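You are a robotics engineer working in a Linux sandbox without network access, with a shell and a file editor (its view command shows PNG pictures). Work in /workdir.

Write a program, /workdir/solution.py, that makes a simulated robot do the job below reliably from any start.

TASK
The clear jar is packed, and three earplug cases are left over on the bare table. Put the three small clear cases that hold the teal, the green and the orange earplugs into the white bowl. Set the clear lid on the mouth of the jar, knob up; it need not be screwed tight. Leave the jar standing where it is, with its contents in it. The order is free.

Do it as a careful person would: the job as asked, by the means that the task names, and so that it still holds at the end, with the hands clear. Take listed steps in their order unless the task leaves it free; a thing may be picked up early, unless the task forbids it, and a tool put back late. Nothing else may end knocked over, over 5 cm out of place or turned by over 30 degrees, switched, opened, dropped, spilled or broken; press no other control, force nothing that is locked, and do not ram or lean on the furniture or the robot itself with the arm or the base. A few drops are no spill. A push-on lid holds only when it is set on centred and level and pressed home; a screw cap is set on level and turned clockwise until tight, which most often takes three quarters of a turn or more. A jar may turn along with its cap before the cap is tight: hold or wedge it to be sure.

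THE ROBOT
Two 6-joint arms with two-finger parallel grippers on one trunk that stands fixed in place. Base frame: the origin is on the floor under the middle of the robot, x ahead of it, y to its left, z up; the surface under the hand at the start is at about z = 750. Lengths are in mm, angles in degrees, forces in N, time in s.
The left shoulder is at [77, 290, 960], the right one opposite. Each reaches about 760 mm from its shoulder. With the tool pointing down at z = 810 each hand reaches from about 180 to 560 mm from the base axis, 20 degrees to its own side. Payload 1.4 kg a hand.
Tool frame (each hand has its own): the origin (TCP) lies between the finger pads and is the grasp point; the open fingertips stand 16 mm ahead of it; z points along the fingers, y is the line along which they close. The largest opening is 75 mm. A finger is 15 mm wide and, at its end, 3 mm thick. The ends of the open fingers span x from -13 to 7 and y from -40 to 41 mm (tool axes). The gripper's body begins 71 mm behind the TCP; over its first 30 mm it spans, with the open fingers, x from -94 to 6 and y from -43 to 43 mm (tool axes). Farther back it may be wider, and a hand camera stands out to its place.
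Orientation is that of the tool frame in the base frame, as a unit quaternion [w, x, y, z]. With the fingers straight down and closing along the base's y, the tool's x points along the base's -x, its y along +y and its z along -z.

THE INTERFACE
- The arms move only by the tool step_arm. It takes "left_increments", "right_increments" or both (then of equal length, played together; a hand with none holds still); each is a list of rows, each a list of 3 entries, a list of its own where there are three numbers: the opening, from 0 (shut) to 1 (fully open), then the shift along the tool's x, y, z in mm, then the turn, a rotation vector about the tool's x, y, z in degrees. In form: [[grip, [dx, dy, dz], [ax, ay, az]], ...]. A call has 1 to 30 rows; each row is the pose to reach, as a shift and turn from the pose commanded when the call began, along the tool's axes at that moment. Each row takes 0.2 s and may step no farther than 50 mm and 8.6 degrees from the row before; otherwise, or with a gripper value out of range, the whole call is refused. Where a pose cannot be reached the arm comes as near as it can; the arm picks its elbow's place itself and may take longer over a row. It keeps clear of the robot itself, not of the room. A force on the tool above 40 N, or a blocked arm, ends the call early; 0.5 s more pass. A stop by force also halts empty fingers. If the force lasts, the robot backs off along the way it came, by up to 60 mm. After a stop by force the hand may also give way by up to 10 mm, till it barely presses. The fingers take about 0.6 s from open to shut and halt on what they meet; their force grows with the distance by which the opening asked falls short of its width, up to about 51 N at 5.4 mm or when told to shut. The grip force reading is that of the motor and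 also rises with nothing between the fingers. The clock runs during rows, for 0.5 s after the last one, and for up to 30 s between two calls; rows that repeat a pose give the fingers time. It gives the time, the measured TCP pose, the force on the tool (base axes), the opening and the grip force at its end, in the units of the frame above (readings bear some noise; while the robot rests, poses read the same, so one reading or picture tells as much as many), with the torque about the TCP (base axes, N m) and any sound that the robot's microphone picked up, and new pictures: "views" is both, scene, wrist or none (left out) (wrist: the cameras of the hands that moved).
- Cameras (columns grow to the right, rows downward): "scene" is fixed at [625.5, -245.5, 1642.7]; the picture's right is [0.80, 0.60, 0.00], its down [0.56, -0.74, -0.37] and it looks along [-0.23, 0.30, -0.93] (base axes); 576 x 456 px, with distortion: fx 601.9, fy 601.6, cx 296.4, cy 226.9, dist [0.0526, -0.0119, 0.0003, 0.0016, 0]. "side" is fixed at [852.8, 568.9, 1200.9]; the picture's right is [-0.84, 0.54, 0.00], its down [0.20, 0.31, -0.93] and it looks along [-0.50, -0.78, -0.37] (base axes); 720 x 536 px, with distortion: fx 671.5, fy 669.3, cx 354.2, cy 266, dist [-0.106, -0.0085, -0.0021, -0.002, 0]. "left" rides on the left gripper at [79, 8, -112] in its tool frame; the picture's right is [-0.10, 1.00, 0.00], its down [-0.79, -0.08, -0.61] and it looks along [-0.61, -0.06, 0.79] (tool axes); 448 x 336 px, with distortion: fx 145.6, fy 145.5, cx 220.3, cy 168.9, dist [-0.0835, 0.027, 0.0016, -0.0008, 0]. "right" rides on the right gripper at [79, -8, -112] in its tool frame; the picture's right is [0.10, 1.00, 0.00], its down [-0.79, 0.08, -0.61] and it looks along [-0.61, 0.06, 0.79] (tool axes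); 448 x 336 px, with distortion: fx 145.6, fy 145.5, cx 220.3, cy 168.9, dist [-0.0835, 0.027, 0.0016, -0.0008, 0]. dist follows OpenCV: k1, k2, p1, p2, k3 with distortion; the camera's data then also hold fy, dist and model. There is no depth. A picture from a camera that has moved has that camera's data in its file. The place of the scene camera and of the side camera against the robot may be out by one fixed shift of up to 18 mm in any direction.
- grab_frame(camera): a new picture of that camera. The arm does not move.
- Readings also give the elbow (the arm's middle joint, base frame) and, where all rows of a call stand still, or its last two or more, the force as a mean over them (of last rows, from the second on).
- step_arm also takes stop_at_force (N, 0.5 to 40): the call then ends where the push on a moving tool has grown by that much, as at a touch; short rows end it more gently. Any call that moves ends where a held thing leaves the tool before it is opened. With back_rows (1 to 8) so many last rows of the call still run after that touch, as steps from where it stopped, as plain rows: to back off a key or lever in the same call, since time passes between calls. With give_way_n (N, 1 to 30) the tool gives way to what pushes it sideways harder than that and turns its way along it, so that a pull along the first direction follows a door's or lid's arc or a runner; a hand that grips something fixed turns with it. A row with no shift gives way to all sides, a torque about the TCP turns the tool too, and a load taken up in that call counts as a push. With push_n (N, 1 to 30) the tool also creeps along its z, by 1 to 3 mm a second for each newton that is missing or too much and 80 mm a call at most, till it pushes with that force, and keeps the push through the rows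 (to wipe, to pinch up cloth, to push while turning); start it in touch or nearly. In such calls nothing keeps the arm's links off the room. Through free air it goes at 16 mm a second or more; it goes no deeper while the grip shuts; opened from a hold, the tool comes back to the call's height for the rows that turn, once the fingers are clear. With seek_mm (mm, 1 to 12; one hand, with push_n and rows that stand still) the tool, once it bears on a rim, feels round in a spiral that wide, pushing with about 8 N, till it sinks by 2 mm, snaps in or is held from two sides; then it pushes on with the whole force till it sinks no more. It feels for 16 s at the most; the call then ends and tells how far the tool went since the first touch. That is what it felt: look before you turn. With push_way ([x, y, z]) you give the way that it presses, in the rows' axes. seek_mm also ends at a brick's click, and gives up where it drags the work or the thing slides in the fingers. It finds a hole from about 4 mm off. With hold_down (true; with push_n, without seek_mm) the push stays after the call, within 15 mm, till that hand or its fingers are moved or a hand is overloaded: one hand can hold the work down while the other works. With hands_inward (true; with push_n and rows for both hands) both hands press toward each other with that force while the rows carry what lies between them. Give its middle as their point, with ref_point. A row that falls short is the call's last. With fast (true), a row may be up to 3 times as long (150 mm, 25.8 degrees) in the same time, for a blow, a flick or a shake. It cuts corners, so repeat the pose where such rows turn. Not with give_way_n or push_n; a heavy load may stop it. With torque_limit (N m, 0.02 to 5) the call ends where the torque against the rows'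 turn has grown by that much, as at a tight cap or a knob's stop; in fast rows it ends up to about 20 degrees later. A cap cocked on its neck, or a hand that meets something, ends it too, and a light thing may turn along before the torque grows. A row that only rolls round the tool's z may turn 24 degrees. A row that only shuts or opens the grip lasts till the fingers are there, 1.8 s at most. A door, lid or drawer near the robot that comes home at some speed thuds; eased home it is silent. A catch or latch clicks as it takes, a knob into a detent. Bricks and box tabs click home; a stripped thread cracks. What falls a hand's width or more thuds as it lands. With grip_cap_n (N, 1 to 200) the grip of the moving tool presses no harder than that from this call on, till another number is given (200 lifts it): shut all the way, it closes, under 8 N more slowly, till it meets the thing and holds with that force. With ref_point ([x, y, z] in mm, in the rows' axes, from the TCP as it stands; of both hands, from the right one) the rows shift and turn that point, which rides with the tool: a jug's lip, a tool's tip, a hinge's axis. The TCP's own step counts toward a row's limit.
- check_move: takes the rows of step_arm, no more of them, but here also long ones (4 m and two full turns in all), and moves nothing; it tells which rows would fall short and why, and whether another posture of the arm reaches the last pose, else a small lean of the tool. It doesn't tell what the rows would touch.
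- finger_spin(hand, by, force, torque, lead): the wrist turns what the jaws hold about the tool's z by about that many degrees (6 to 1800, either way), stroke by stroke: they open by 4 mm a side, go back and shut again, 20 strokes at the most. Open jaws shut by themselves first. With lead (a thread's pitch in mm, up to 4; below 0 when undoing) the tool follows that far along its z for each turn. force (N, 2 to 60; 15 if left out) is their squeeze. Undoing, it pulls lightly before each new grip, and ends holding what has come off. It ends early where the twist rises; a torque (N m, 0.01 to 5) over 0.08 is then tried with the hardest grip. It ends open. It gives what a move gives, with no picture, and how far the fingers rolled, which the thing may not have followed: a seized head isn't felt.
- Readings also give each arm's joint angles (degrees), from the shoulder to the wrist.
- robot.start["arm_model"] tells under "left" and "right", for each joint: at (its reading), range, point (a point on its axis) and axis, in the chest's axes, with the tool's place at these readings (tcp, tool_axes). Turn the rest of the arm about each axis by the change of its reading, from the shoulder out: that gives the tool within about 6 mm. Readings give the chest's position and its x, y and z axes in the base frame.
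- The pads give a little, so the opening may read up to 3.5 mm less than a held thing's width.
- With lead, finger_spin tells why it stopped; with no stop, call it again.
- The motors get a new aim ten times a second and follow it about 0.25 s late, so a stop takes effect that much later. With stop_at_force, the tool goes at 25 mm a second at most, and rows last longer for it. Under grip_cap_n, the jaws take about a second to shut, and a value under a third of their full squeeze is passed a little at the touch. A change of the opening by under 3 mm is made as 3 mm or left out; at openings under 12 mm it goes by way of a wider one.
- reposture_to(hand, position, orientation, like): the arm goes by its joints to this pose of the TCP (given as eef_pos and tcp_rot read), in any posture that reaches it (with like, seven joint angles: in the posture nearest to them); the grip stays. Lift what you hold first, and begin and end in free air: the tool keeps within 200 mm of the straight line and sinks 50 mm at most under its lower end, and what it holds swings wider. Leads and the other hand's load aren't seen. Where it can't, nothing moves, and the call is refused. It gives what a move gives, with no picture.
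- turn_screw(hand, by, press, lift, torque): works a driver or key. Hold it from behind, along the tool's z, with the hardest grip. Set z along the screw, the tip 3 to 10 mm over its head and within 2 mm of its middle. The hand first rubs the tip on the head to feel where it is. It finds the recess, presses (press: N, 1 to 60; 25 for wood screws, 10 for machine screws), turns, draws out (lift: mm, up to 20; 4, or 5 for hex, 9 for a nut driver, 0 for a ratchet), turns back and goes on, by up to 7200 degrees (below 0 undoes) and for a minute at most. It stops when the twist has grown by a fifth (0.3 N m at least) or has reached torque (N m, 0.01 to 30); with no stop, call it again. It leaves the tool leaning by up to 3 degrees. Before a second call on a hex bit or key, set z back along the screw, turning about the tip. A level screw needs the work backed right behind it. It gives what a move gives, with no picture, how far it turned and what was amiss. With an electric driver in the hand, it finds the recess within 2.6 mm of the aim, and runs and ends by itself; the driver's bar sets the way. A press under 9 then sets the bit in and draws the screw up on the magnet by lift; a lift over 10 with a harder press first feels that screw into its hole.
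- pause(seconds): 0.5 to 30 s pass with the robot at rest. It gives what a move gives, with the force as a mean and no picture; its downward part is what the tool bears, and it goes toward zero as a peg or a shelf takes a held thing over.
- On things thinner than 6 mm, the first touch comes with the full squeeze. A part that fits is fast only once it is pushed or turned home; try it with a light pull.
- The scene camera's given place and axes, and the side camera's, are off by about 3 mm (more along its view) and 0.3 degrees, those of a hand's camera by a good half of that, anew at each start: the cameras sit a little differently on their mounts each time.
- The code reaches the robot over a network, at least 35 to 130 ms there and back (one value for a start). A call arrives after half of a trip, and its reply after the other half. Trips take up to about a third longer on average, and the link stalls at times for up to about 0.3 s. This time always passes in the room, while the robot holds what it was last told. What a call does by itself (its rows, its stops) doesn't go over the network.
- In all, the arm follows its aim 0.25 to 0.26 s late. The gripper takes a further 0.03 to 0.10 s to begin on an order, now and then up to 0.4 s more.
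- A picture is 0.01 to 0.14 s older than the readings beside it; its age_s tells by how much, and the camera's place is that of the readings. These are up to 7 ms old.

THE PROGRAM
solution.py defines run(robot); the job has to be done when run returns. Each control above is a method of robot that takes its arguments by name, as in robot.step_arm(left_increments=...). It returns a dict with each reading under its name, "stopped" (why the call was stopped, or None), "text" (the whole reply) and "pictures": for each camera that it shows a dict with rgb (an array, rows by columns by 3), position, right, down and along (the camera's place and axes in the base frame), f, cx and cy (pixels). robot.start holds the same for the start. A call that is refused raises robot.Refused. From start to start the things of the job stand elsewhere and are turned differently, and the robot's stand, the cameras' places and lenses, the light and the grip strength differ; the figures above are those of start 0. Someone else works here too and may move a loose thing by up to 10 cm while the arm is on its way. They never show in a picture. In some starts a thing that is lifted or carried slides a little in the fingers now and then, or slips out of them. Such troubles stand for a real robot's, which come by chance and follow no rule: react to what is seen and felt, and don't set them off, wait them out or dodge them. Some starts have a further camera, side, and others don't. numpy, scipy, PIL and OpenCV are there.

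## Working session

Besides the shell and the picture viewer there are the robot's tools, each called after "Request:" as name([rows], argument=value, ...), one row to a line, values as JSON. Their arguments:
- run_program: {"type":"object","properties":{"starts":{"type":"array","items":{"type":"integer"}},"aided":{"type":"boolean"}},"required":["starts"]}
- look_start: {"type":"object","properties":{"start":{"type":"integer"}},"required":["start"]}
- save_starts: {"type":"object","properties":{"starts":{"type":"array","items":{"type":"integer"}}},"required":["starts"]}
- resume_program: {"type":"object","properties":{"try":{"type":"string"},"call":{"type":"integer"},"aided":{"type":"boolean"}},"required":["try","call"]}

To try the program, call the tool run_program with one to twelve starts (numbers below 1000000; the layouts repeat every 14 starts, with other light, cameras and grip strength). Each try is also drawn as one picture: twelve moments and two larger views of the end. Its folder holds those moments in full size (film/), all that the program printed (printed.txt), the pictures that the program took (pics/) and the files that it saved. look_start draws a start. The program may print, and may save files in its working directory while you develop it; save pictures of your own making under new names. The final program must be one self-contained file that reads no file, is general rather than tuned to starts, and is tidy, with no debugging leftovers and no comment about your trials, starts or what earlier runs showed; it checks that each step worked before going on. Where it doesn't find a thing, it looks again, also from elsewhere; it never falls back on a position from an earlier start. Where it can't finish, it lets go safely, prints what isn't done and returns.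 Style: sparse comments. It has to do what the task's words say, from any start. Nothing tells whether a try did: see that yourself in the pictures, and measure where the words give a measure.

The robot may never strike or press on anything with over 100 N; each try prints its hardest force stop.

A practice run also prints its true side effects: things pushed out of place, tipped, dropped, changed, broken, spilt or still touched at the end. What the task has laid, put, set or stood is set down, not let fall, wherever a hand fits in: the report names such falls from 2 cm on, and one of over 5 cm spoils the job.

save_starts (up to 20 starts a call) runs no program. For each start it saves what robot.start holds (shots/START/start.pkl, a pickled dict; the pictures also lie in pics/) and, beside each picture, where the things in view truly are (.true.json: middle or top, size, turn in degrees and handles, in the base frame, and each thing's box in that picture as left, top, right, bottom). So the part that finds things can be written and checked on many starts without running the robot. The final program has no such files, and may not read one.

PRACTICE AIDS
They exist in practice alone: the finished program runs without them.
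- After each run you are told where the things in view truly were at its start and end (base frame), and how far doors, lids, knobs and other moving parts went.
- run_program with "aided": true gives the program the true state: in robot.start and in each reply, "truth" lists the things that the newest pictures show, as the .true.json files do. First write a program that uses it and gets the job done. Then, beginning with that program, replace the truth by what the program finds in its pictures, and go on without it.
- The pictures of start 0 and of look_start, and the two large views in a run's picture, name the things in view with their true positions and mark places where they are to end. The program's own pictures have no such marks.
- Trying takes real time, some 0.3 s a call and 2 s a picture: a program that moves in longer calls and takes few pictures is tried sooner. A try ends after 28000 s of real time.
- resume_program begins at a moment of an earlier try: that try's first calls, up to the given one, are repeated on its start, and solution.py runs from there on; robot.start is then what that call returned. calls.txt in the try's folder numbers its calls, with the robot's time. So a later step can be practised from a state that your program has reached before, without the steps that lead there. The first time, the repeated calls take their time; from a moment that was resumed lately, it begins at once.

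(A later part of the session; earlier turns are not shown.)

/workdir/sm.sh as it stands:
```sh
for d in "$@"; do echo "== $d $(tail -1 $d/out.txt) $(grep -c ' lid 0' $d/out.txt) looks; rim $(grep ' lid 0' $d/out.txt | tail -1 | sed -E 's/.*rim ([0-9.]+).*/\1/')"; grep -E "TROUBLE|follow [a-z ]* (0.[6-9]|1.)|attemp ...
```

Request:
run_program(starts=[200,201,202,203,204,205,206,207,208,209], aided=true)

```text
start 200: the program ran to its end; ended at 304 s after 152 calls; force stops 0; side effects: none; picture: runs/011_start200/film.png
truly, at the start (base frame, mm): earplug case middle [403.0, -27.0, 755.0], turned -34.0 degrees; bowl middle [615.0, -267.0, 773.0], turned -14.0 degrees; earplug case middle [406.0, -158.0, 755.0], turned 98.0 degrees; earplug case middle [308.0, -67.0, 755.0], turned 17.0 degrees; jar lid middle [410.0, 70.0, 772.0], turned 180.0 degrees; knobbed jar middle [566.0, 63.0, 800.0], turned -35.0 degrees; case lid middle [308.0, -67.0, 765.0], turned to -0.0 degrees (shut 0.0, open 170.0); earplug middle [302.0, -70.0, 757.0], turned -70.0 degrees; earplug middle [314.0, -64.0, 757.0], turned 110.0 degrees; case lid middle [406.0, -158.0, 765.0], turned to -0.0 degrees (shut 0.0, open 170.0); case lid middle [403.0, -27.0, 765.0], turned to -0.0 degrees (shut 0.0, open 170.0); earplug middle [397.0, -24.0, 757.0], turned -121.0 degrees; earplug middle [408.0, -165.0, 757.0], turned 11.0 degrees; earplug middle [404.0, -152.0, 757.0], turned -169.0 degrees; earplug middle [409.0, -30.0, 757.0], turned 59.0 degrees; earplug middle [559.0, 66.0, 777.0]
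truly, at the end (base frame, mm): earplug case middle [605.0, -272.0, 762.0], turned -87.0 degrees; bowl middle [615.0, -268.0, 773.0], turned -14.0 degrees; earplug case middle [643.0, -267.0, 769.0], turned 93.0 degrees; earplug case middle [606.0, -279.0, 780.0], turned -87.0 degrees; jar lid middle [569.0, 62.0, 863.0], turned -171.0 degrees; knobbed jar middle [569.0, 62.0, 800.0], turned -35.0 degrees; case lid middle [603.0, 442.0, 769.0], turned to -0.0 degrees (shut 0.0, open 170.0); case lid middle [606.0, -279.0, 790.0], turned to -0.0 degrees (shut 0.0, open 170.0); spare case middle [603.0, 442.0, 759.0], turned -96.0 degrees; earplug middle [606.0, -287.0, 782.0], turned 4.0 degrees; earplug middle [604.0, -274.0, 782.0], turned -175.0 degrees; case lid middle [605.0, -272.0, 772.0], turned to -0.0 degrees (shut 0.0, open 170.0); earplug middle [605.0, -278.0, 764.0], turned 6.0 degrees; earplug middle [603.0, -265.0, 764.0], turned -175.0 degrees
truly, parts that move: case lid turns from 0 (shut) to 170 (open) degrees: -0 at the start, -0 to -0 on the way, -0 at the end; case lid turns from 0 (shut) to 170 (open) degrees: -0 at the start, -0 to -0 on the way, -0 at the end; case lid turns from 0 (shut) to 170 (open) degrees: -0 at the start, -0 to -0 on the way, -0 at the end; case lid turns from 0 (shut) to 170 (open) degrees: -0 at the start, -0 to -0 on the way, -0 at the end; case lid turns from 0 (shut) to 170 (open) degrees: -0 at the start, -0 to -0 on the way, -0 at the end; case lid turns from 0 (shut) to 170 (open) degrees: -0 at the start, -0 to -0 on the way, -0 at the end; case lid turns from 0 (shut) to 170 (open) degrees: -0 at the start, -0 to -0 on the way, -0 at the end; case lid turns from 0 (shut) to 170 (open) degrees: -0 at the start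, -0 to -0 on the way, -0 at the end
Done: the three cases are in the bowl and the lid is on the jar.

start 201: the program ran to its end; ended at 325 s after 155 calls; force stops 0; side effects: none; picture: runs/011_start201/film.png
truly, at the start (base frame, mm): earplug case middle [360.0, -28.0, 755.0], turned 21.0 degrees; bowl middle [510.0, -187.0, 773.0], turned -110.0 degrees; earplug case middle [318.0, -110.0, 755.0], turned -134.0 degrees; earplug case middle [250.0, -30.0, 755.0], turned 104.0 degrees; jar lid middle [360.0, 70.0, 772.0], turned 180.0 degrees; knobbed jar middle [529.0, 30.0, 800.0], turned 60.0 degrees; case lid middle [318.0, -110.0, 765.0], turned to -0.0 degrees (shut 0.0, open 170.0); earplug middle [314.0, -115.0, 757.0], turned -41.0 degrees; earplug middle [322.0, -105.0, 757.0], turned 139.0 degrees; case lid middle [250.0, -30.0, 765.0], turned to -0.0 degrees (shut 0.0, open 170.0); earplug middle [248.0, -24.0, 757.0], turned -163.0 degrees; earplug middle [252.0, -36.0, 757.0], turned 17.0 degrees; case lid middle [360.0, -28.0, 765.0], turned to -0.0 degrees (shut 0.0, open 170.0); earplug middle [354.0, -32.0, 757.0], turned -66.0 degrees; earplug middle [366.0, -25.0, 757.0], turned 114.0 degrees; case lid middle [529.0, 30.0, 785.0], turned to -0.0 degrees (shut 0.0, open 170.0)
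truly, at the end (base frame, mm): earplug case middle [504.0, -188.0, 762.0], turned -77.0 degrees; bowl middle [510.0, -187.0, 773.0], turned -110.0 degrees; earplug case middle [542.0, -181.0, 772.0], turned -77.0 degrees; earplug case middle [499.0, -190.0, 780.0], turned 101.0 degrees; jar lid middle [533.0, 28.0, 863.0], turned -174.0 degrees; knobbed jar middle [533.0, 28.0, 800.0], turned 66.0 degrees; case lid middle [499.0, -190.0, 790.0], turned to -0.0 degrees (shut 0.0, open 170.0); earplug middle [501.0, -197.0, 782.0], turned 18.0 degrees; earplug middle [497.0, -184.0, 782.0], turned -164.0 degrees; case lid middle [504.0, -188.0, 772.0], turned to -0.0 degrees (shut 0.0, open 170.0); earplug middle [503.0, -196.0, 764.0], turned 13.0 degrees; earplug middle [500.0, -182.0, 764.0], turned -166.0 degrees; case lid middle [553.0, 442.0, 769.0], turned to -0.0 degrees (shut 0.0, open 170.0); case lid middle [535.0, -182.0, 779.0], turned to -0.0 degrees (shut 0.0, open 170.0); spare case middle [553.0, 442.0, 759.0], turned -96.0 degrees; earplug middle [539.0, -188.0, 771.0], turned 14.0 degrees
truly, parts that move: case lid turns from 0 (shut) to 170 (open) degrees: -0 at the start, -0 to -0 on the way, -0 at the end; case lid turns from 0 (shut) to 170 (open) degrees: -0 at the start, -0 to -0 on the way, -0 at the end; case lid turns from 0 (shut) to 170 (open) degrees: -0 at the start, -0 to -0 on the way, -0 at the end; case lid turns from 0 (shut) to 170 (open) degrees: -0 at the start, -0 to -0 on the way, -0 at the end; case lid turns from 0 (shut) to 170 (open) degrees: -0 at the start, -0 to -0 on the way, -0 at the end; case lid turns from 0 (shut) to 170 (open) degrees: -0 at the start, -0 to -0 on the way, -0 at the end; case lid turns from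 0 (shut) to 170 (open) degrees: -0 at the start, -0 to -0 on the way, -0 at the end; case lid turns from 0 (shut) to 170 (open) degrees: -0 at the start, -0 to -0 on the way, -0 at the end
Done: the three cases are in the bowl and the lid is on the jar.

start 202: the program ran to its end; ended at 603 s after 212 calls; force stops 0; side effects: none; picture: runs/011_start202/film.png
truly, at the start (base frame, mm): earplug case middle [433.0, 13.0, 755.0], turned -150.0 degrees; bowl middle [532.0, -135.0, 773.0], turned 150.0 degrees; earplug case middle [404.0, -58.0, 755.0], turned 108.0 degrees; earplug case middle [303.0, 4.0, 755.0], turned 160.0 degrees; jar lid middle [410.0, 120.0, 772.0], turned 180.0 degrees; knobbed jar middle [566.0, 39.0, 800.0], turned -97.0 degrees; case lid middle [303.0, 4.0, 765.0], turned to -0.0 degrees (shut 0.0, open 170.0); earplug middle [310.0, 2.0, 757.0], turned 73.0 degrees; earplug middle [296.0, 5.0, 757.0], turned -107.0 degrees; case lid middle [404.0, -58.0, 765.0], turned to -0.0 degrees (shut 0.0, open 170.0); earplug middle [407.0, -64.0, 757.0], turned 22.0 degrees; earplug middle [401.0, -52.0, 757.0], turned -159.0 degrees; case lid middle [433.0, 13.0, 765.0], turned to -0.0 degrees (shut 0.0, open 170.0); earplug middle [428.0, 9.0, 757.0], turned -57.0 degrees; earplug middle [439.0, 17.0, 757.0], turned 123.0 degrees; case lid middle [566.0, 39.0, 785.0], turned to -0.0 degrees (shut 0.0, open 170.0)
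truly, at the end (base frame, mm): earplug case middle [614.0, -137.0, 765.0], turned -77.0 degrees; bowl middle [627.0, -132.0, 773.0], turned 147.0 degrees; earplug case middle [653.0, -127.0, 769.0], turned 111.0 degrees; earplug case middle [650.0, -149.0, 783.0], turned 104.0 degrees; jar lid middle [573.0, 38.0, 863.0], turned -179.0 degrees; knobbed jar middle [573.0, 38.0, 800.0], turned -103.0 degrees
truly, parts that move: case lid turns from 0 (shut) to 170 (open) degrees: -0 at the start, -0 to -0 on the way, -0 at the end; case lid turns from 0 (shut) to 170 (open) degrees: -0 at the start, -0 to -0 on the way, -0 at the end; case lid turns from 0 (shut) to 170 (open) degrees: -0 at the start, -0 to -0 on the way, -0 at the end; case lid turns from 0 (shut) to 170 (open) degrees: -0 at the start, -0 to -0 on the way, -0 at the end; case lid turns from 0 (shut) to 170 (open) degrees: -0 at the start, -0 to -0 on the way, -0 at the end; case lid turns from 0 (shut) to 170 (open) degrees: -0 at the start, -0 to -0 on the way, -0 at the end; case lid turns from 0 (shut) to 170 (open) degrees: -0 at the start, -0 to -0 on the way, -0 at the end; case lid turns from 0 (shut) to 170 (open) degrees: 0 at the start, 0 to 0 on the way, 0 at the end
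Beginning again: the lid and the jar do not look as expected.
Beginning again: the lid cannot be reached.
Beginning again: the lid cannot be reached.
Beginning again: the lid cannot be reached.
Beginning again: the lid cannot be reached.
Beginning again: the lid cannot be reached.
Not done: the lid is not seated on the jar.

start 203: the program ran to its end; ended at 337 s after 155 calls; force stops 0; side effects: none; picture: runs/011_start203/film.png
truly, at the start (base frame, mm): earplug case middle [442.0, 2.0, 755.0], turned 45.0 degrees; bowl middle [646.0, -168.0, 773.0], turned -160.0 degrees; earplug case middle [403.0, -56.0, 755.0], turned 78.0 degrees; earplug case middle [293.0, 16.0, 755.0], turned 117.0 degrees; jar lid middle [410.0, 120.0, 772.0], turned 180.0 degrees; knobbed jar middle [578.0, 85.0, 800.0], turned -178.0 degrees; case lid middle [293.0, 16.0, 765.0], turned to -0.0 degrees (shut 0.0, open 170.0); case lid middle [403.0, -56.0, 765.0], turned to -0.0 degrees (shut 0.0, open 170.0); earplug middle [289.0, 22.0, 757.0], turned -150.0 degrees; earplug middle [402.0, -63.0, 757.0], turned -9.0 degrees; earplug middle [297.0, 10.0, 757.0], turned 30.0 degrees; earplug middle [404.0, -49.0, 757.0], turned 171.0 degrees; case lid middle [442.0, 2.0, 765.0], turned to -0.0 degrees (shut 0.0, open 170.0); earplug middle [438.0, -4.0, 757.0], turned -42.0 degrees; earplug middle [446.0, 7.0, 757.0], turned 138.0 degrees; earplug middle [571.0, 84.0, 777.0]
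truly, at the end (base frame, mm): earplug case middle [675.0, -163.0, 771.0], turned 102.0 degrees; bowl middle [644.0, -169.0, 773.0], turned -160.0 degrees; earplug case middle [633.0, -171.0, 762.0], turned 102.0 degrees; earplug case middle [666.0, -181.0, 785.0], turned 100.0 degrees; jar lid middle [585.0, 84.0, 863.0], turned -176.0 degrees; knobbed jar middle [585.0, 84.0, 800.0], turned -174.0 degrees; case lid middle [603.0, 492.0, 769.0], turned to -0.0 degrees (shut 0.0, open 170.0)
truly, parts that move: case lid turns from 0 (shut) to 170 (open) degrees: -0 at the start, -0 to -0 on the way, -0 at the end; case lid turns from 0 (shut) to 170 (open) degrees: -0 at the start, -0 to -0 on the way, -0 at the end; case lid turns from 0 (shut) to 170 (open) degrees: -0 at the start, -0 to -0 on the way, -0 at the end; case lid turns from 0 (shut) to 170 (open) degrees: -0 at the start, -0 to -0 on the way, -0 at the end; case lid turns from 0 (shut) to 170 (open) degrees: -0 at the start, -0 to -0 on the way, -0 at the end; case lid turns from 0 (shut) to 170 (open) degrees: -0 at the start, -0 to -0 on the way, -0 at the end; case lid turns from 0 (shut) to 170 (open) degrees: -0 at the start, -0 to -0 on the way, -0 at the end; case lid turns from 0 (shut) to 170 (open) degrees: -0 at the start, -0 to -0 on the way, -0 at the end
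Done: the three cases are in the bowl and the lid is on the jar.

start 204: the program ran to its end; ended at 320 s after 155 calls; force stops 0; side effects: none; picture: runs/011_start204/film.png
truly, at the start (base frame, mm): earplug case middle [447.0, 79.0, 755.0], turned 120.0 degrees; bowl middle [553.0, -31.0, 773.0], turned -178.0 degrees; earplug case middle [435.0, -33.0, 755.0], turned -115.0 degrees; earplug case middle [318.0, 46.0, 755.0], turned 163.0 degrees; jar lid middle [410.0, 170.0, 772.0], turned 180.0 degrees; knobbed jar middle [579.0, 150.0, 800.0], turned 95.0 degrees; case lid middle [435.0, -33.0, 765.0], turned to -0.0 degrees (shut 0.0, open 170.0); earplug middle [433.0, -40.0, 757.0], turned -22.0 degrees; case lid middle [318.0, 46.0, 765.0], turned to -0.0 degrees (shut 0.0, open 170.0); earplug middle [437.0, -27.0, 757.0], turned 158.0 degrees; earplug middle [325.0, 45.0, 757.0], turned 76.0 degrees; earplug middle [311.0, 47.0, 757.0], turned -104.0 degrees; case lid middle [447.0, 79.0, 765.0], turned to -0.0 degrees (shut 0.0, open 170.0); earplug middle [443.0, 84.0, 757.0], turned -147.0 degrees; earplug middle [452.0, 73.0, 757.0], turned 33.0 degrees; case lid middle [579.0, 150.0, 785.0], turned to -0.0 degrees (shut 0.0, open 170.0)
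truly, at the end (base frame, mm): earplug case middle [544.0, -38.0, 762.0], turned 118.0 degrees; bowl middle [553.0, -32.0, 773.0], turned -177.0 degrees; earplug case middle [578.0, -19.0, 769.0], turned -62.0 degrees; earplug case middle [540.0, -40.0, 780.0], turned 119.0 degrees; jar lid middle [583.0, 149.0, 863.0], turned -174.0 degrees; knobbed jar middle [583.0, 149.0, 800.0], turned 96.0 degrees
truly, parts that move: case lid turns from 0 (shut) to 170 (open) degrees: -0 at the start, -0 to -0 on the way, -0 at the end; case lid turns from 0 (shut) to 170 (open) degrees: -0 at the start, -0 to -0 on the way, -0 at the end; case lid turns from 0 (shut) to 170 (open) degrees: -0 at the start, -0 to -0 on the way, -0 at the end; case lid turns from 0 (shut) to 170 (open) degrees: -0 at the start, -0 to -0 on the way, -0 at the end; case lid turns from 0 (shut) to 170 (open) degrees: -0 at the start, -0 to -0 on the way, -0 at the end; case lid turns from 0 (shut) to 170 (open) degrees: -0 at the start, -0 to -0 on the way, -0 at the end; case lid turns from 0 (shut) to 170 (open) degrees: -0 at the start, -0 to -0 on the way, -0 at the end; case lid turns from 0 (shut) to 170 (open) degrees: -0 at the start, -0 to -0 on the way, -0 at the end
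Done: the three cases are in the bowl and the lid is on the jar.

start 205: the program ran to its end; ended at 390 s after 178 calls; force stops 0; side effects: none; picture: runs/011_start205/film.png
truly, at the start (base frame, mm): earplug case middle [349.0, 77.0, 755.0], turned -4.0 degrees; bowl middle [532.0, -106.0, 773.0], turned 118.0 degrees; earplug case middle [323.0, -14.0, 755.0], turned -165.0 degrees; earplug case middle [263.0, 45.0, 755.0], turned 3.0 degrees; jar lid middle [360.0, 170.0, 772.0], turned 180.0 degrees; knobbed jar middle [527.0, 145.0, 800.0], turned -87.0 degrees; case lid middle [349.0, 77.0, 765.0], turned to -0.0 degrees (shut 0.0, open 170.0); earplug middle [342.0, 76.0, 757.0], turned -91.0 degrees; case lid middle [323.0, -14.0, 765.0], turned to -0.0 degrees (shut 0.0, open 170.0); case lid middle [263.0, 45.0, 765.0], turned to -0.0 degrees (shut 0.0, open 170.0); earplug middle [356.0, 77.0, 757.0], turned 90.0 degrees; earplug middle [317.0, -17.0, 757.0], turned -72.0 degrees; earplug middle [329.0, -12.0, 757.0], turned 108.0 degrees; earplug middle [270.0, 46.0, 757.0], turned 96.0 degrees; earplug middle [256.0, 44.0, 757.0], turned -84.0 degrees; case lid middle [527.0, 145.0, 785.0], turned to -0.0 degrees (shut 0.0, open 170.0)
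truly, at the end (base frame, mm): earplug case middle [521.0, -113.0, 771.0], turned -66.0 degrees; bowl middle [532.0, -106.0, 773.0], turned 118.0 degrees; earplug case middle [549.0, -98.0, 766.0], turned 114.0 degrees; earplug case middle [550.0, -98.0, 785.0], turned -67.0 degrees; jar lid middle [523.0, 150.0, 863.0], turned -175.0 degrees; knobbed jar middle [523.0, 150.0, 800.0], turned -86.0 degrees; case lid middle [515.0, -115.0, 779.0], turned to -0.0 degrees (shut 0.0, open 170.0); earplug middle [521.0, -121.0, 771.0], turned 24.0 degrees; earplug middle [515.0, -108.0, 771.0], turned -153.0 degrees; earplug middle [522.0, 157.0, 777.0]; case lid middle [522.0, 150.0, 785.0], turned to -0.0 degrees (shut 0.0, open 170.0); case lid middle [553.0, 542.0, 769.0], turned to -0.0 degrees (shut 0.0, open 170.0); stock case middle [523.0, 150.0, 775.0], turned -85.0 degrees; earplug middle [525.0, 144.0, 777.0]; case lid middle [523.0, 149.0, 767.0], turned to -0.0 degrees (shut 0.0, open 170.0); earplug middle [521.0, 156.0, 759.0], turned -172.0 degrees
truly, parts that move: case lid turns from 0 (shut) to 170 (open) degrees: -0 at the start, -0 to -0 on the way, -0 at the end; case lid turns from 0 (shut) to 170 (open) degrees: -0 at the start, -0 to -0 on the way, -0 at the end; case lid turns from 0 (shut) to 170 (open) degrees: -0 at the start, -0 to -0 on the way, -0 at the end; case lid turns from 0 (shut) to 170 (open) degrees: -0 at the start, -0 to -0 on the way, -0 at the end; case lid turns from 0 (shut) to 170 (open) degrees: -0 at the start, -0 to -0 on the way, -0 at the end; case lid turns from 0 (shut) to 170 (open) degrees: -0 at the start, -0 to -0 on the way, -0 at the end; case lid turns from 0 (shut) to 170 (open) degrees: -0 at the start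, -0 to -0 on the way, -0 at the end; case lid turns from 0 (shut) to 170 (open) degrees: -0 at the start, -0 to -0 on the way, -0 at the end
Done: the three cases are in the bowl and the lid is on the jar.

start 206: the program ran to its end; ended at 342 s after 126 calls; force stops 0; side effects: none; picture: runs/011_start206/film.png
truly, at the start (base frame, mm): earplug case middle [382.0, 102.0, 755.0], turned 88.0 degrees; bowl middle [603.0, -133.0, 773.0], turned 93.0 degrees; earplug case middle [409.0, -27.0, 755.0], turned 141.0 degrees; earplug case middle [333.0, 45.0, 755.0], turned -153.0 degrees; jar lid middle [460.0, 170.0, 772.0], turned 180.0 degrees; knobbed jar middle [612.0, 197.0, 800.0], turned -121.0 degrees; case lid middle [409.0, -27.0, 765.0], turned to -0.0 degrees (shut 0.0, open 170.0); case lid middle [382.0, 102.0, 765.0], turned to -0.0 degrees (shut 0.0, open 170.0); earplug middle [403.0, -24.0, 757.0], turned -126.0 degrees; earplug middle [382.0, 108.0, 757.0], turned -179.0 degrees; earplug middle [415.0, -31.0, 757.0], turned 55.0 degrees; earplug middle [383.0, 95.0, 757.0], turned 1.0 degrees; case lid middle [333.0, 45.0, 765.0], turned to -0.0 degrees (shut 0.0, open 170.0); earplug middle [327.0, 41.0, 757.0], turned -60.0 degrees; earplug middle [339.0, 49.0, 757.0], turned 120.0 degrees; case lid middle [612.0, 197.0, 785.0], turned to -0.0 degrees (shut 0.0, open 170.0)
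truly, at the end (base frame, mm): earplug case middle [590.0, -139.0, 767.0], turned 107.0 degrees; bowl middle [603.0, -133.0, 773.0], turned 93.0 degrees; earplug case middle [625.0, -128.0, 767.0], turned 107.0 degrees; earplug case middle [333.0, 45.0, 755.0], turned -153.0 degrees; jar lid middle [460.0, 170.0, 772.0], turned 180.0 degrees; knobbed jar middle [612.0, 197.0, 800.0], turned -121.0 degrees; case lid middle [333.0, 45.0, 765.0], turned to -0.0 degrees (shut 0.0, open 170.0); earplug middle [339.0, 49.0, 757.0], turned 120.0 degrees; earplug middle [327.0, 41.0, 757.0], turned -60.0 degrees; case lid middle [589.0, -139.0, 778.0], turned to -0.0 degrees (shut 0.0, open 170.0)
truly, parts that move: case lid turns from 0 (shut) to 170 (open) degrees: -0 at the start, -0 to -0 on the way, -0 at the end; case lid turns from 0 (shut) to 170 (open) degrees: -0 at the start, -0 to -0 on the way, -0 at the end; case lid turns from 0 (shut) to 170 (open) degrees: -0 at the start, -0 to -0 on the way, -0 at the end; case lid turns from 0 (shut) to 170 (open) degrees: -0 at the start, -0 to -0 on the way, -0 at the end; case lid turns from 0 (shut) to 170 (open) degrees: -0 at the start, -0 to -0 on the way, -0 at the end; case lid turns from 0 (shut) to 170 (open) degrees: -0 at the start, -0 to -0 on the way, -0 at the end; case lid turns from 0 (shut) to 170 (open) degrees: -0 at the start, -0 to -0 on the way, -0 at the end; case lid turns from 0 (shut) to 170 (open) degrees: -0 at the start, -0 to -0 on the way, -0 at the end
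Not done: the orange case was not found on the table, nor set into the bowl.
Not done: the lid is not seated on the jar.

start 207: the program ran to its end; ended at 337 s after 156 calls; force stops 0; side effects: none; picture: runs/011_start207/film.png
truly, at the start (base frame, mm): earplug case middle [451.0, -26.0, 755.0], turned -133.0 degrees; bowl middle [669.0, -140.0, 773.0], turned -169.0 degrees; earplug case middle [419.0, -114.0, 755.0], turned -142.0 degrees; earplug case middle [294.0, 19.0, 755.0], turned -118.0 degrees; jar lid middle [410.0, 70.0, 772.0], turned 180.0 degrees; knobbed jar middle [578.0, 96.0, 800.0], turned 173.0 degrees; case lid middle [419.0, -114.0, 765.0], turned to -0.0 degrees (shut 0.0, open 170.0); case lid middle [294.0, 19.0, 765.0], turned to -0.0 degrees (shut 0.0, open 170.0); earplug middle [414.0, -119.0, 757.0], turned -49.0 degrees; earplug middle [424.0, -109.0, 757.0], turned 131.0 degrees; earplug middle [296.0, 25.0, 757.0], turned 155.0 degrees; earplug middle [291.0, 12.0, 757.0], turned -25.0 degrees; case lid middle [451.0, -26.0, 765.0], turned to -0.0 degrees (shut 0.0, open 170.0); earplug middle [447.0, -31.0, 757.0], turned -40.0 degrees; earplug middle [455.0, -20.0, 757.0], turned 140.0 degrees; earplug middle [570.0, 95.0, 777.0]
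truly, at the end (base frame, mm): earplug case middle [703.0, -135.0, 768.0], turned -78.0 degrees; bowl middle [676.0, -141.0, 773.0], turned -170.0 degrees; earplug case middle [667.0, -148.0, 768.0], turned -76.0 degrees; earplug case middle [700.0, -144.0, 786.0], turned -78.0 degrees; jar lid middle [588.0, 90.0, 863.0], turned -168.0 degrees; knobbed jar middle [588.0, 90.0, 800.0], turned 176.0 degrees; case lid middle [603.0, 442.0, 769.0], turned to -0.0 degrees (shut 0.0, open 170.0); spare case middle [603.0, 442.0, 759.0], turned -96.0 degrees; case lid middle [604.0, 522.0, 769.0], turned to -0.0 degrees (shut 0.0, open 170.0)
truly, parts that move: case lid turns from 0 (shut) to 170 (open) degrees: -0 at the start, -0 to -0 on the way, -0 at the end; case lid turns from 0 (shut) to 170 (open) degrees: -0 at the start, -0 to -0 on the way, -0 at the end; case lid turns from 0 (shut) to 170 (open) degrees: -0 at the start, -0 to -0 on the way, -0 at the end; case lid turns from 0 (shut) to 170 (open) degrees: -0 at the start, -0 to -0 on the way, -0 at the end; case lid turns from 0 (shut) to 170 (open) degrees: -0 at the start, -0 to -0 on the way, -0 at the end; case lid turns from 0 (shut) to 170 (open) degrees: -0 at the start, -0 to -0 on the way, -0 at the end; case lid turns from 0 (shut) to 170 (open) degrees: -0 at the start, -0 to -0 on the way, -0 at the end; case lid turns from 0 (shut) to 170 (open) degrees: -0 at the start, -0 to -0 on the way, -0 at the end
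Done: the three cases are in the bowl and the lid is on the jar.

start 208: the program ran to its end; ended at 379 s after 172 calls; force stops 0; side effects: none; picture: runs/011_start208/film.png
truly, at the start (base frame, mm): earplug case middle [450.0, 27.0, 755.0], turned 138.0 degrees; bowl middle [570.0, -201.0, 773.0], turned -112.0 degrees; earplug case middle [410.0, -60.0, 755.0], turned -85.0 degrees; earplug case middle [324.0, 5.0, 755.0], turned 90.0 degrees; jar lid middle [410.0, 120.0, 772.0], turned 180.0 degrees; knobbed jar middle [575.0, 81.0, 800.0], turned -102.0 degrees; case lid middle [324.0, 5.0, 765.0], turned to -0.0 degrees (shut 0.0, open 170.0); earplug middle [323.0, 12.0, 757.0], turned -177.0 degrees; earplug middle [325.0, -2.0, 757.0], turned 3.0 degrees; case lid middle [450.0, 27.0, 765.0], turned to -0.0 degrees (shut 0.0, open 170.0); earplug middle [445.0, 31.0, 757.0], turned -129.0 degrees; case lid middle [410.0, -60.0, 765.0], turned to -0.0 degrees (shut 0.0, open 170.0); earplug middle [456.0, 23.0, 757.0], turned 51.0 degrees; earplug middle [411.0, -67.0, 757.0], turned 8.0 degrees; earplug middle [409.0, -53.0, 757.0], turned -172.0 degrees; case lid middle [575.0, 81.0, 785.0], turned to -0.0 degrees (shut 0.0, open 170.0)
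truly, at the end (base frame, mm): earplug case middle [552.0, -206.0, 766.0], turned 101.0 degrees; bowl middle [570.0, -201.0, 773.0], turned -112.0 degrees; earplug case middle [592.0, -198.0, 767.0], turned -79.0 degrees; earplug case middle [579.0, -177.0, 779.0], turned 83.0 degrees; jar lid middle [598.0, 72.0, 863.0], turned -175.0 degrees; knobbed jar middle [598.0, 72.0, 800.0], turned -106.0 degrees; case lid middle [554.0, -205.0, 776.0], turned to -0.0 degrees (shut 0.0, open 170.0); earplug middle [556.0, -213.0, 768.0], turned 6.0 degrees; earplug middle [551.0, -201.0, 768.0], turned -167.0 degrees; case lid middle [575.0, -170.0, 785.0], turned to -0.0 degrees (shut 0.0, open 170.0); earplug middle [576.0, -177.0, 780.0], turned 17.0 degrees; earplug middle [576.0, -170.0, 772.0], turned -161.0 degrees; case lid middle [589.0, -199.0, 777.0], turned to -0.0 degrees (shut 0.0, open 170.0); earplug middle [591.0, -205.0, 769.0], turned 20.0 degrees; earplug middle [588.0, -192.0, 768.0], turned -157.0 degrees; case lid middle [603.0, 492.0, 769.0], turned to -0.0 degrees (shut 0.0, open 170.0)
truly, parts that move: case lid turns from 0 (shut) to 170 (open) degrees: -0 at the start, -0 to -0 on the way, -0 at the end; case lid turns from 0 (shut) to 170 (open) degrees: -0 at the start, -0 to -0 on the way, -0 at the end; case lid turns from 0 (shut) to 170 (open) degrees: -0 at the start, -0 to -0 on the way, -0 at the end; case lid turns from 0 (shut) to 170 (open) degrees: -0 at the start, -0 to -0 on the way, -0 at the end; case lid turns from 0 (shut) to 170 (open) degrees: -0 at the start, -0 to -0 on the way, -0 at the end; case lid turns from 0 (shut) to 170 (open) degrees: -0 at the start, -0 to -0 on the way, -0 at the end; case lid turns from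 0 (shut) to 170 (open) degrees: -0 at the start, -0 to -0 on the way, -0 at the end; case lid turns from 0 (shut) to 170 (open) degrees: -0 at the start, -0 to -0 on the way, -0 at the end
Done: the three cases are in the bowl and the lid is on the jar.

start 209: the program ran to its end; ended at 318 s after 154 calls; force stops 0; side effects: none; picture: runs/011_start209/film.png
truly, at the start (base frame, mm): earplug case middle [376.0, -31.0, 755.0], turned -89.0 degrees; bowl middle [578.0, -225.0, 773.0], turned 60.0 degrees; earplug case middle [386.0, -115.0, 755.0], turned 18.0 degrees; earplug case middle [292.0, -20.0, 755.0], turned -158.0 degrees; jar lid middle [410.0, 70.0, 772.0], turned 180.0 degrees; knobbed jar middle [585.0, 65.0, 800.0], turned 162.0 degrees; case lid middle [292.0, -20.0, 765.0], turned to -0.0 degrees (shut 0.0, open 170.0); earplug middle [298.0, -17.0, 757.0], turned 116.0 degrees; earplug middle [286.0, -23.0, 757.0], turned -65.0 degrees; case lid middle [376.0, -31.0, 765.0], turned to -0.0 degrees (shut 0.0, open 170.0); earplug middle [375.0, -24.0, 757.0], turned -176.0 degrees; earplug middle [377.0, -38.0, 757.0], turned 4.0 degrees; case lid middle [386.0, -115.0, 765.0], turned to -0.0 degrees (shut 0.0, open 170.0); earplug middle [380.0, -118.0, 757.0], turned -69.0 degrees; earplug middle [392.0, -112.0, 757.0], turned 111.0 degrees; earplug middle [578.0, 66.0, 777.0]
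truly, at the end (base frame, mm): earplug case middle [572.0, -231.0, 762.0], turned -82.0 degrees; bowl middle [578.0, -225.0, 773.0], turned 60.0 degrees; earplug case middle [609.0, -221.0, 772.0], turned -82.0 degrees; earplug case middle [562.0, -231.0, 780.0], turned 100.0 degrees; jar lid middle [587.0, 63.0, 863.0], turned -170.0 degrees; knobbed jar middle [587.0, 63.0, 800.0], turned 159.0 degrees; case lid middle [562.0, -231.0, 790.0], turned to -0.0 degrees (shut 0.0, open 170.0); earplug middle [564.0, -236.0, 782.0], turned 12.0 degrees; earplug middle [560.0, -223.0, 782.0], turned -168.0 degrees; case lid middle [572.0, -231.0, 772.0], turned to -0.0 degrees (shut 0.0, open 170.0); earplug middle [570.0, -237.0, 764.0], turned 11.0 degrees; earplug middle [568.0, -225.0, 764.0], turned -166.0 degrees; case lid middle [603.0, -222.0, 779.0], turned to -0.0 degrees (shut 0.0, open 170.0); earplug middle [607.0, -230.0, 771.0], turned 10.0 degrees; earplug middle [605.0, -214.0, 771.0], turned -168.0 degrees; case lid middle [603.0, 442.0, 769.0], turned to -0.0 degrees (shut 0.0, open 170.0)
truly, parts that move: case lid turns from 0 (shut) to 170 (open) degrees: -0 at the start, -0 to -0 on the way, -0 at the end; case lid turns from 0 (shut) to 170 (open) degrees: -0 at the start, -0 to -0 on the way, -0 at the end; case lid turns from 0 (shut) to 170 (open) degrees: -0 at the start, -0 to -0 on the way, -0 at the end; case lid turns from 0 (shut) to 170 (open) degrees: -0 at the start, -0 to -0 on the way, -0 at the end; case lid turns from 0 (shut) to 170 (open) degrees: -0 at the start, -0 to -0 on the way, -0 at the end; case lid turns from 0 (shut) to 170 (open) degrees: -0 at the start, -0 to -0 on the way, -0 at the end; case lid turns from 0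 (shut) to 170 (open) degrees: -0 at the start, -0 to -0 on the way, -0 at the end; case lid turns from 0 (shut) to 170 (open) degrees: -0 at the start, -0 to -0 on the way, -0 at the end
Done: the three cases are in the bowl and the lid is on the jar.
```

```bash
cd /workdir; N=5 sh sm.sh runs/011*; F='s/\[\(.earpl.*\(.jar l./.. (jar l/; s/ err \[[^]]*\] knob \[[^]]*\]//'; echo; grep -E "locate|survey|look None" runs/011_start206/out.txt | cut -c1-150 | head -24; for s in 202 208 205; do echo == $s; grep -E "\] (lid |gain|seated|attempt|lift off|inspect)" runs/011_start$s/out.txt | sed -E "$F" | cut -c1-150 | head -16; done; grep -h "gain" runs/011*/out.txt | cut -c1-18 | tr '\n' ' '
```

```text
== runs/011_start200 [152] real time 669.8013989925385 6 looks; rim 92.2
== runs/011_start201 [155] real time 695.9303312301636 7 looks; rim 92.0
== runs/011_start202 [212] real time 1162.581327199936 19 looks; rim 86.2
[26] follow bowl 0.97 [97.4  4.8 -0. ]
[157] lift off [-1.6  1.  11.3] [-0.5  1.4  0.6] [  0.   1. 110.] tilt 2
[158] attempt 1
[178] TROUBLE the lid and the jar do not look as expected
[189] inspect 0.76 0.29 [ 4.1 -3.1 87.7] [-1.2 -2.6] [ 0.  0. 91.] tilt 0
== runs/011_start203 [155] real time 762.5249116420746 6 looks; rim 91.7
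== runs/011_start204 [155] real time 593.8331875801086 10 looks; rim 94.5
== runs/011_start205 [178] real time 827.1135210990906 12 looks; rim 94.1
[148] seated False
[169] lift off [-0.5  0.6 13. ] [-1.7  0.7 12.6] [ 0. -1. 91.] tilt 1
== runs/011_start206 [126] real time 639.062658071518 8 looks; rim [126] locate lid 0.34  [ 289.6 -345.2  750. ] vs true [-170.4 -515.2]
== runs/011_start207 [156] real time 735.0439236164093 11 looks; rim 94.7
[136] follow jar 0.76 [12.4 -2.1  0. ]
== runs/011_start208 [172] real time 794.0293650627136 14 looks; rim 92.1
[148] lift off [-0.8  2.5  8.8] [-1.5  3.9  1.6] [  2.  -2. 108.] tilt 3
[149] attempt 1
== runs/011_start209 [154] real time 702.751856803894 10 looks; rim 91.6

[5] locate bowl 0.64  [ 598.4 -134.6  750. ] vs true [-4.6 -1.6]
[5] locate jar 0.25  [ 268.  -345.6  750. ] vs true [-344.  -542.6]
[5] locate lid 0.28  [ 305.1 -346.   750. ] vs true [-154.9 -516. ]
[5] locate orange case 0.26 True [333.5  48.2 750. ] vs true [0.5 3.2]
[5] locate teal or green case 0.0 False False 
[5] locate teal or green case 0.0 False False 
[8] look None err [12.5 -3.1  3.8  0.1  1.6 -1.2] moved None {'bow0': 0.88}
[9] locate jar 0.25  [ 860.4 -193.8  750. ] vs true [ 248.4 -390.8]
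[9] locate lid 0.27  [527.4  56.4 750. ] vs true [  67.4 -113.6]
[9] locate orange case 0.0 False False 
[9] locate teal or green case 0.95 False [419.3 -19.6 750. ] vs true [10.3  7.4]
[9] locate teal or green case 0.0 False False 
[14] look None err [ 9.3  6.  -5.7 -1.   2.  -1.2] moved None {'bow0': 0.89, 'tea1': 0.97}
[15] locate jar 0.38  [619.6 358.8 750. ] vs true [  7.6 161.8]
[15] locate lid 0.93  [472.  174.4 750. ] vs true [12.   4.4]
[15] locate orange case 0.83 False [345.4  56.8 750. ] vs true [12.4 11.8]
[15] locate teal or green case 0.97 False [394.5 110.6 750. ] vs true [12.5  8.6]
[20] look None err [10.3 20.2 -9.8  1.1 -0.3  0.1] moved None {'bow0': 0.0, 'lid1': 0.78, 'ora2': 0.82, 'tea3': 0.98, 'tea4': 0.96}
[21] locate jar 0.27  [671.9 291.9 750. ] vs true [59.9 94.9]
[26] look None err [10.3 12.8 -2.3  0.9  1.9 -0.7] moved None {'bow0': 0.94, 'lid1': 0.92, 'ora2': 0.87, 'tea3': 0.97, 'tea4': 0.97}
[27] locate jar 0.28  [757.1 306.5 750. ] vs true [145.1 109.5]
[64] survey bowl 0.65 [ 598.2 -134.8  750. ] vs true [-4.8 -1.8]
[64] survey lid -0.0 [472.  174.4 750. ] vs true [12.   4.4]
[64] survey orange case 0.05 [345.4  56.8 750. ] vs true [12.4 11.8]
== 202
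[142] attempt 0
[144] lid 0.62 0.75 rim 122.9 rel [ -3.3   3.4 117.4] [-7.6  3.6] true [-10.   8. 120.] tilt 7
[146] lid 0.64 0.75 rim 119.9 rel [ -5.4   3.7 113.5] [-8.4  5. ] true [-11.   8. 116.] tilt 7
[148] lid 0.7 0.8 rim 103.2 rel [-5.9  5.  96.5] [-8.4  5.7] true [-10.   9. 100.] tilt 6
[150] lid 0.7 0.8 rim 101.3 rel [-0.  1. 97.] [-5.7  3.3] true [ -5.   5. 100.] tilt 5
[152] lid 0.73 0.82 rim 98.9 rel [ 0.4 -1.8 97.4] [-2.3 -0.3] true [ -2.   2. 101.] tilt 1
[154] lid 0.73 0.81 rim 98.5 rel [ 1.8 -2.2 97.3] [-1.8  0. ] true [ -1.   1. 100.] tilt 1
[157] lift off [-1.6  1.  11.3] [-0.5  1.4  0.6] [  0.   1. 110.] tilt 2
[158] attempt 1
[160] lid 0.68 0.78 rim 127.4 rel [ -3.1   1.2 120.6] [-9.2  5. ] true [ -8.   7. 122.] tilt 8
[164] lid 0.66 0.76 rim 118.3 rel [ -6.    5.7 112.8] [-7.7  2.9] true [-11.  11. 115.] tilt 6
[166] lid 0.72 0.8 rim 103.1 rel [-4.9  3.2 97.3] [-7.8  4.4] true [-11.   8. 100.] tilt 8
[168] lid 0.69 0.8 rim 102.0 rel [ 0.1  0.8 96.9] [-6.3  4.5] true [ -6.   4. 100.] tilt 8
[170] lid 0.72 0.8 rim 99.3 rel [ 1.  -1.3 97.5] [-2.6  0.6] true [-1.  2. 99.] tilt 2
[172] lid 0.61 0.72 rim 96.9 rel [ 4.2 -5.1 95.3] [-2.2  1. ] true [ 1.  0. 98.] tilt 3
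[178] lid 0.51 0.66 rim 102.0 rel [ 1.5 -3.5 94.7] [ 3.8 10.6] true [ 0.  0. 91.] tilt 0
== 208
[128] attempt 0
[130] lid 0.72 0.81 rim 125.8 rel [ -7.8   2.2 119.8] [-8.4  3.3] true [ -8.   2. 120.] tilt 7
[132] lid 0.68 0.78 rim 121.2 rel [ -3.8   3.  115. ] [-9.   2.8] true [ -4.   3. 114.] tilt 8
[134] lid 0.68 0.81 rim 107.6 rel [ -1.4   1.5 102.7] [-6.5  3.8] true [ -1.   2. 103.] tilt 6
[136] lid 0.69 0.81 rim 108.7 rel [ -0.4   1.6 103.9] [-6.2  3.6] true [ -1.   2. 104.] tilt 6
[138] lid 0.67 0.82 rim 111.7 rel [ -0.6   0.6 105.4] [-8.8  4. ] true [ -2.   3. 105.] tilt 9
[140] lid 0.68 0.81 rim 111.2 rel [ -0.5   0.1 105.2] [-8.4  3.5] true [ -2.   2. 105.] tilt 8
[142] lid 0.69 0.79 rim 101.3 rel [ -0.3   0.9 100.6] [-0.9  0.6] true [  1.   1. 101.] tilt 0
[144] lid 0.7 0.81 rim 100.7 rel [  0.2   0.3 100.1] [-0.5  0.8] true [  1.   0. 101.] tilt 0
[148] lift off [-0.8  2.5  8.8] [-1.5  3.9  1.6] [  2.  -2. 108.] tilt 3
[149] attempt 1
[151] lid 0.72 0.77 rim 120.1 rel [ -8.4   0.2 115.9] [-5.9  2.3] true [ -9.   1. 116.] tilt 5
[155] lid 0.7 0.81 rim 116.8 rel [ -8.1   3.1 111.4] [-7.5  3. ] true [ -8.   3. 111.] tilt 8
[157] lid 0.61 0.75 rim 102.8 rel [-5.4  1.9 98. ] [-6.7  2.9] true [-6.  2. 99.] tilt 9
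[159] lid 0.63 0.75 rim 100.8 rel [-4.1  2.1 94.7] [-8.4  3.9] true [-4.  1. 95.] tilt 10
[161] lid 0.7 0.78 rim 92.8 rel [-1.5  1.  91.9] [-0.5 -1.3] true [-1.  0. 91.] tilt 0
== 205
[132] attempt 0
[134] lid 0.7 0.78 rim 126.4 rel [ -3.9   2.  119.2] [-10.7   1.8] true [ -7.   4. 119.] tilt 10
[136] lid 0.7 0.78 rim 119.2 rel [ -4.8   2.2 112.9] [-8.4  4.4] true [ -7.   4. 114.] tilt 8
[138] lid 0.74 0.81 rim 106.2 rel [ -3.8   3.  100.8] [-7.7  2.8] true [ -6.   4. 102.] tilt 8
[140] lid 0.77 0.81 rim 102.8 rel [-2.8  1.  94.1] [-12.5   4.6] true [-4.  1. 95.] tilt 8
[142] lid 0.7 0.76 rim 91.3 rel [ 2.5 -2.7 90.3] [ 0.3 -1.6] true [ 5. -3. 90.] tilt 5
[148] lid 0.67 0.72 rim 97.9 rel [ 1.7 -2.6 91.9] [ 2.8 -8.7] true [ 0.  0. 91.] tilt 0
[148] gain 0.1422987734725215
[148] seated False
[159] lid 0.81 0.82 rim 95.0 rel [-3.6  0.9 93. ] [ 1.7 -2.6] true [ 0.  0. 91.] tilt 0
[159] gain 0.15057768326113455
[162] lid 0.78 0.79 rim 94.1 rel [-1.8  0.7 90.8] [-4.7  1.8] true [ 0.  0. 91.] tilt 0
[162] gain 0.20630319372065498
[169] lift off [-0.5  0.6 13. ] [-1.7  0.7 12.6] [ 0. -1. 91.] tilt 1
[147] gain 0.25089 [150] gain 0.25907 [178] gain -0.0192 [198] gain 0.15362 [150] gain 0.19802 [150] gain 0.23296 [148] gain 0.14229 [159] gain 0.15057 [162] gain 0.20630 [152] gain 0.19125 [167] gain 0.24487 [149] gain 0.22586 
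```

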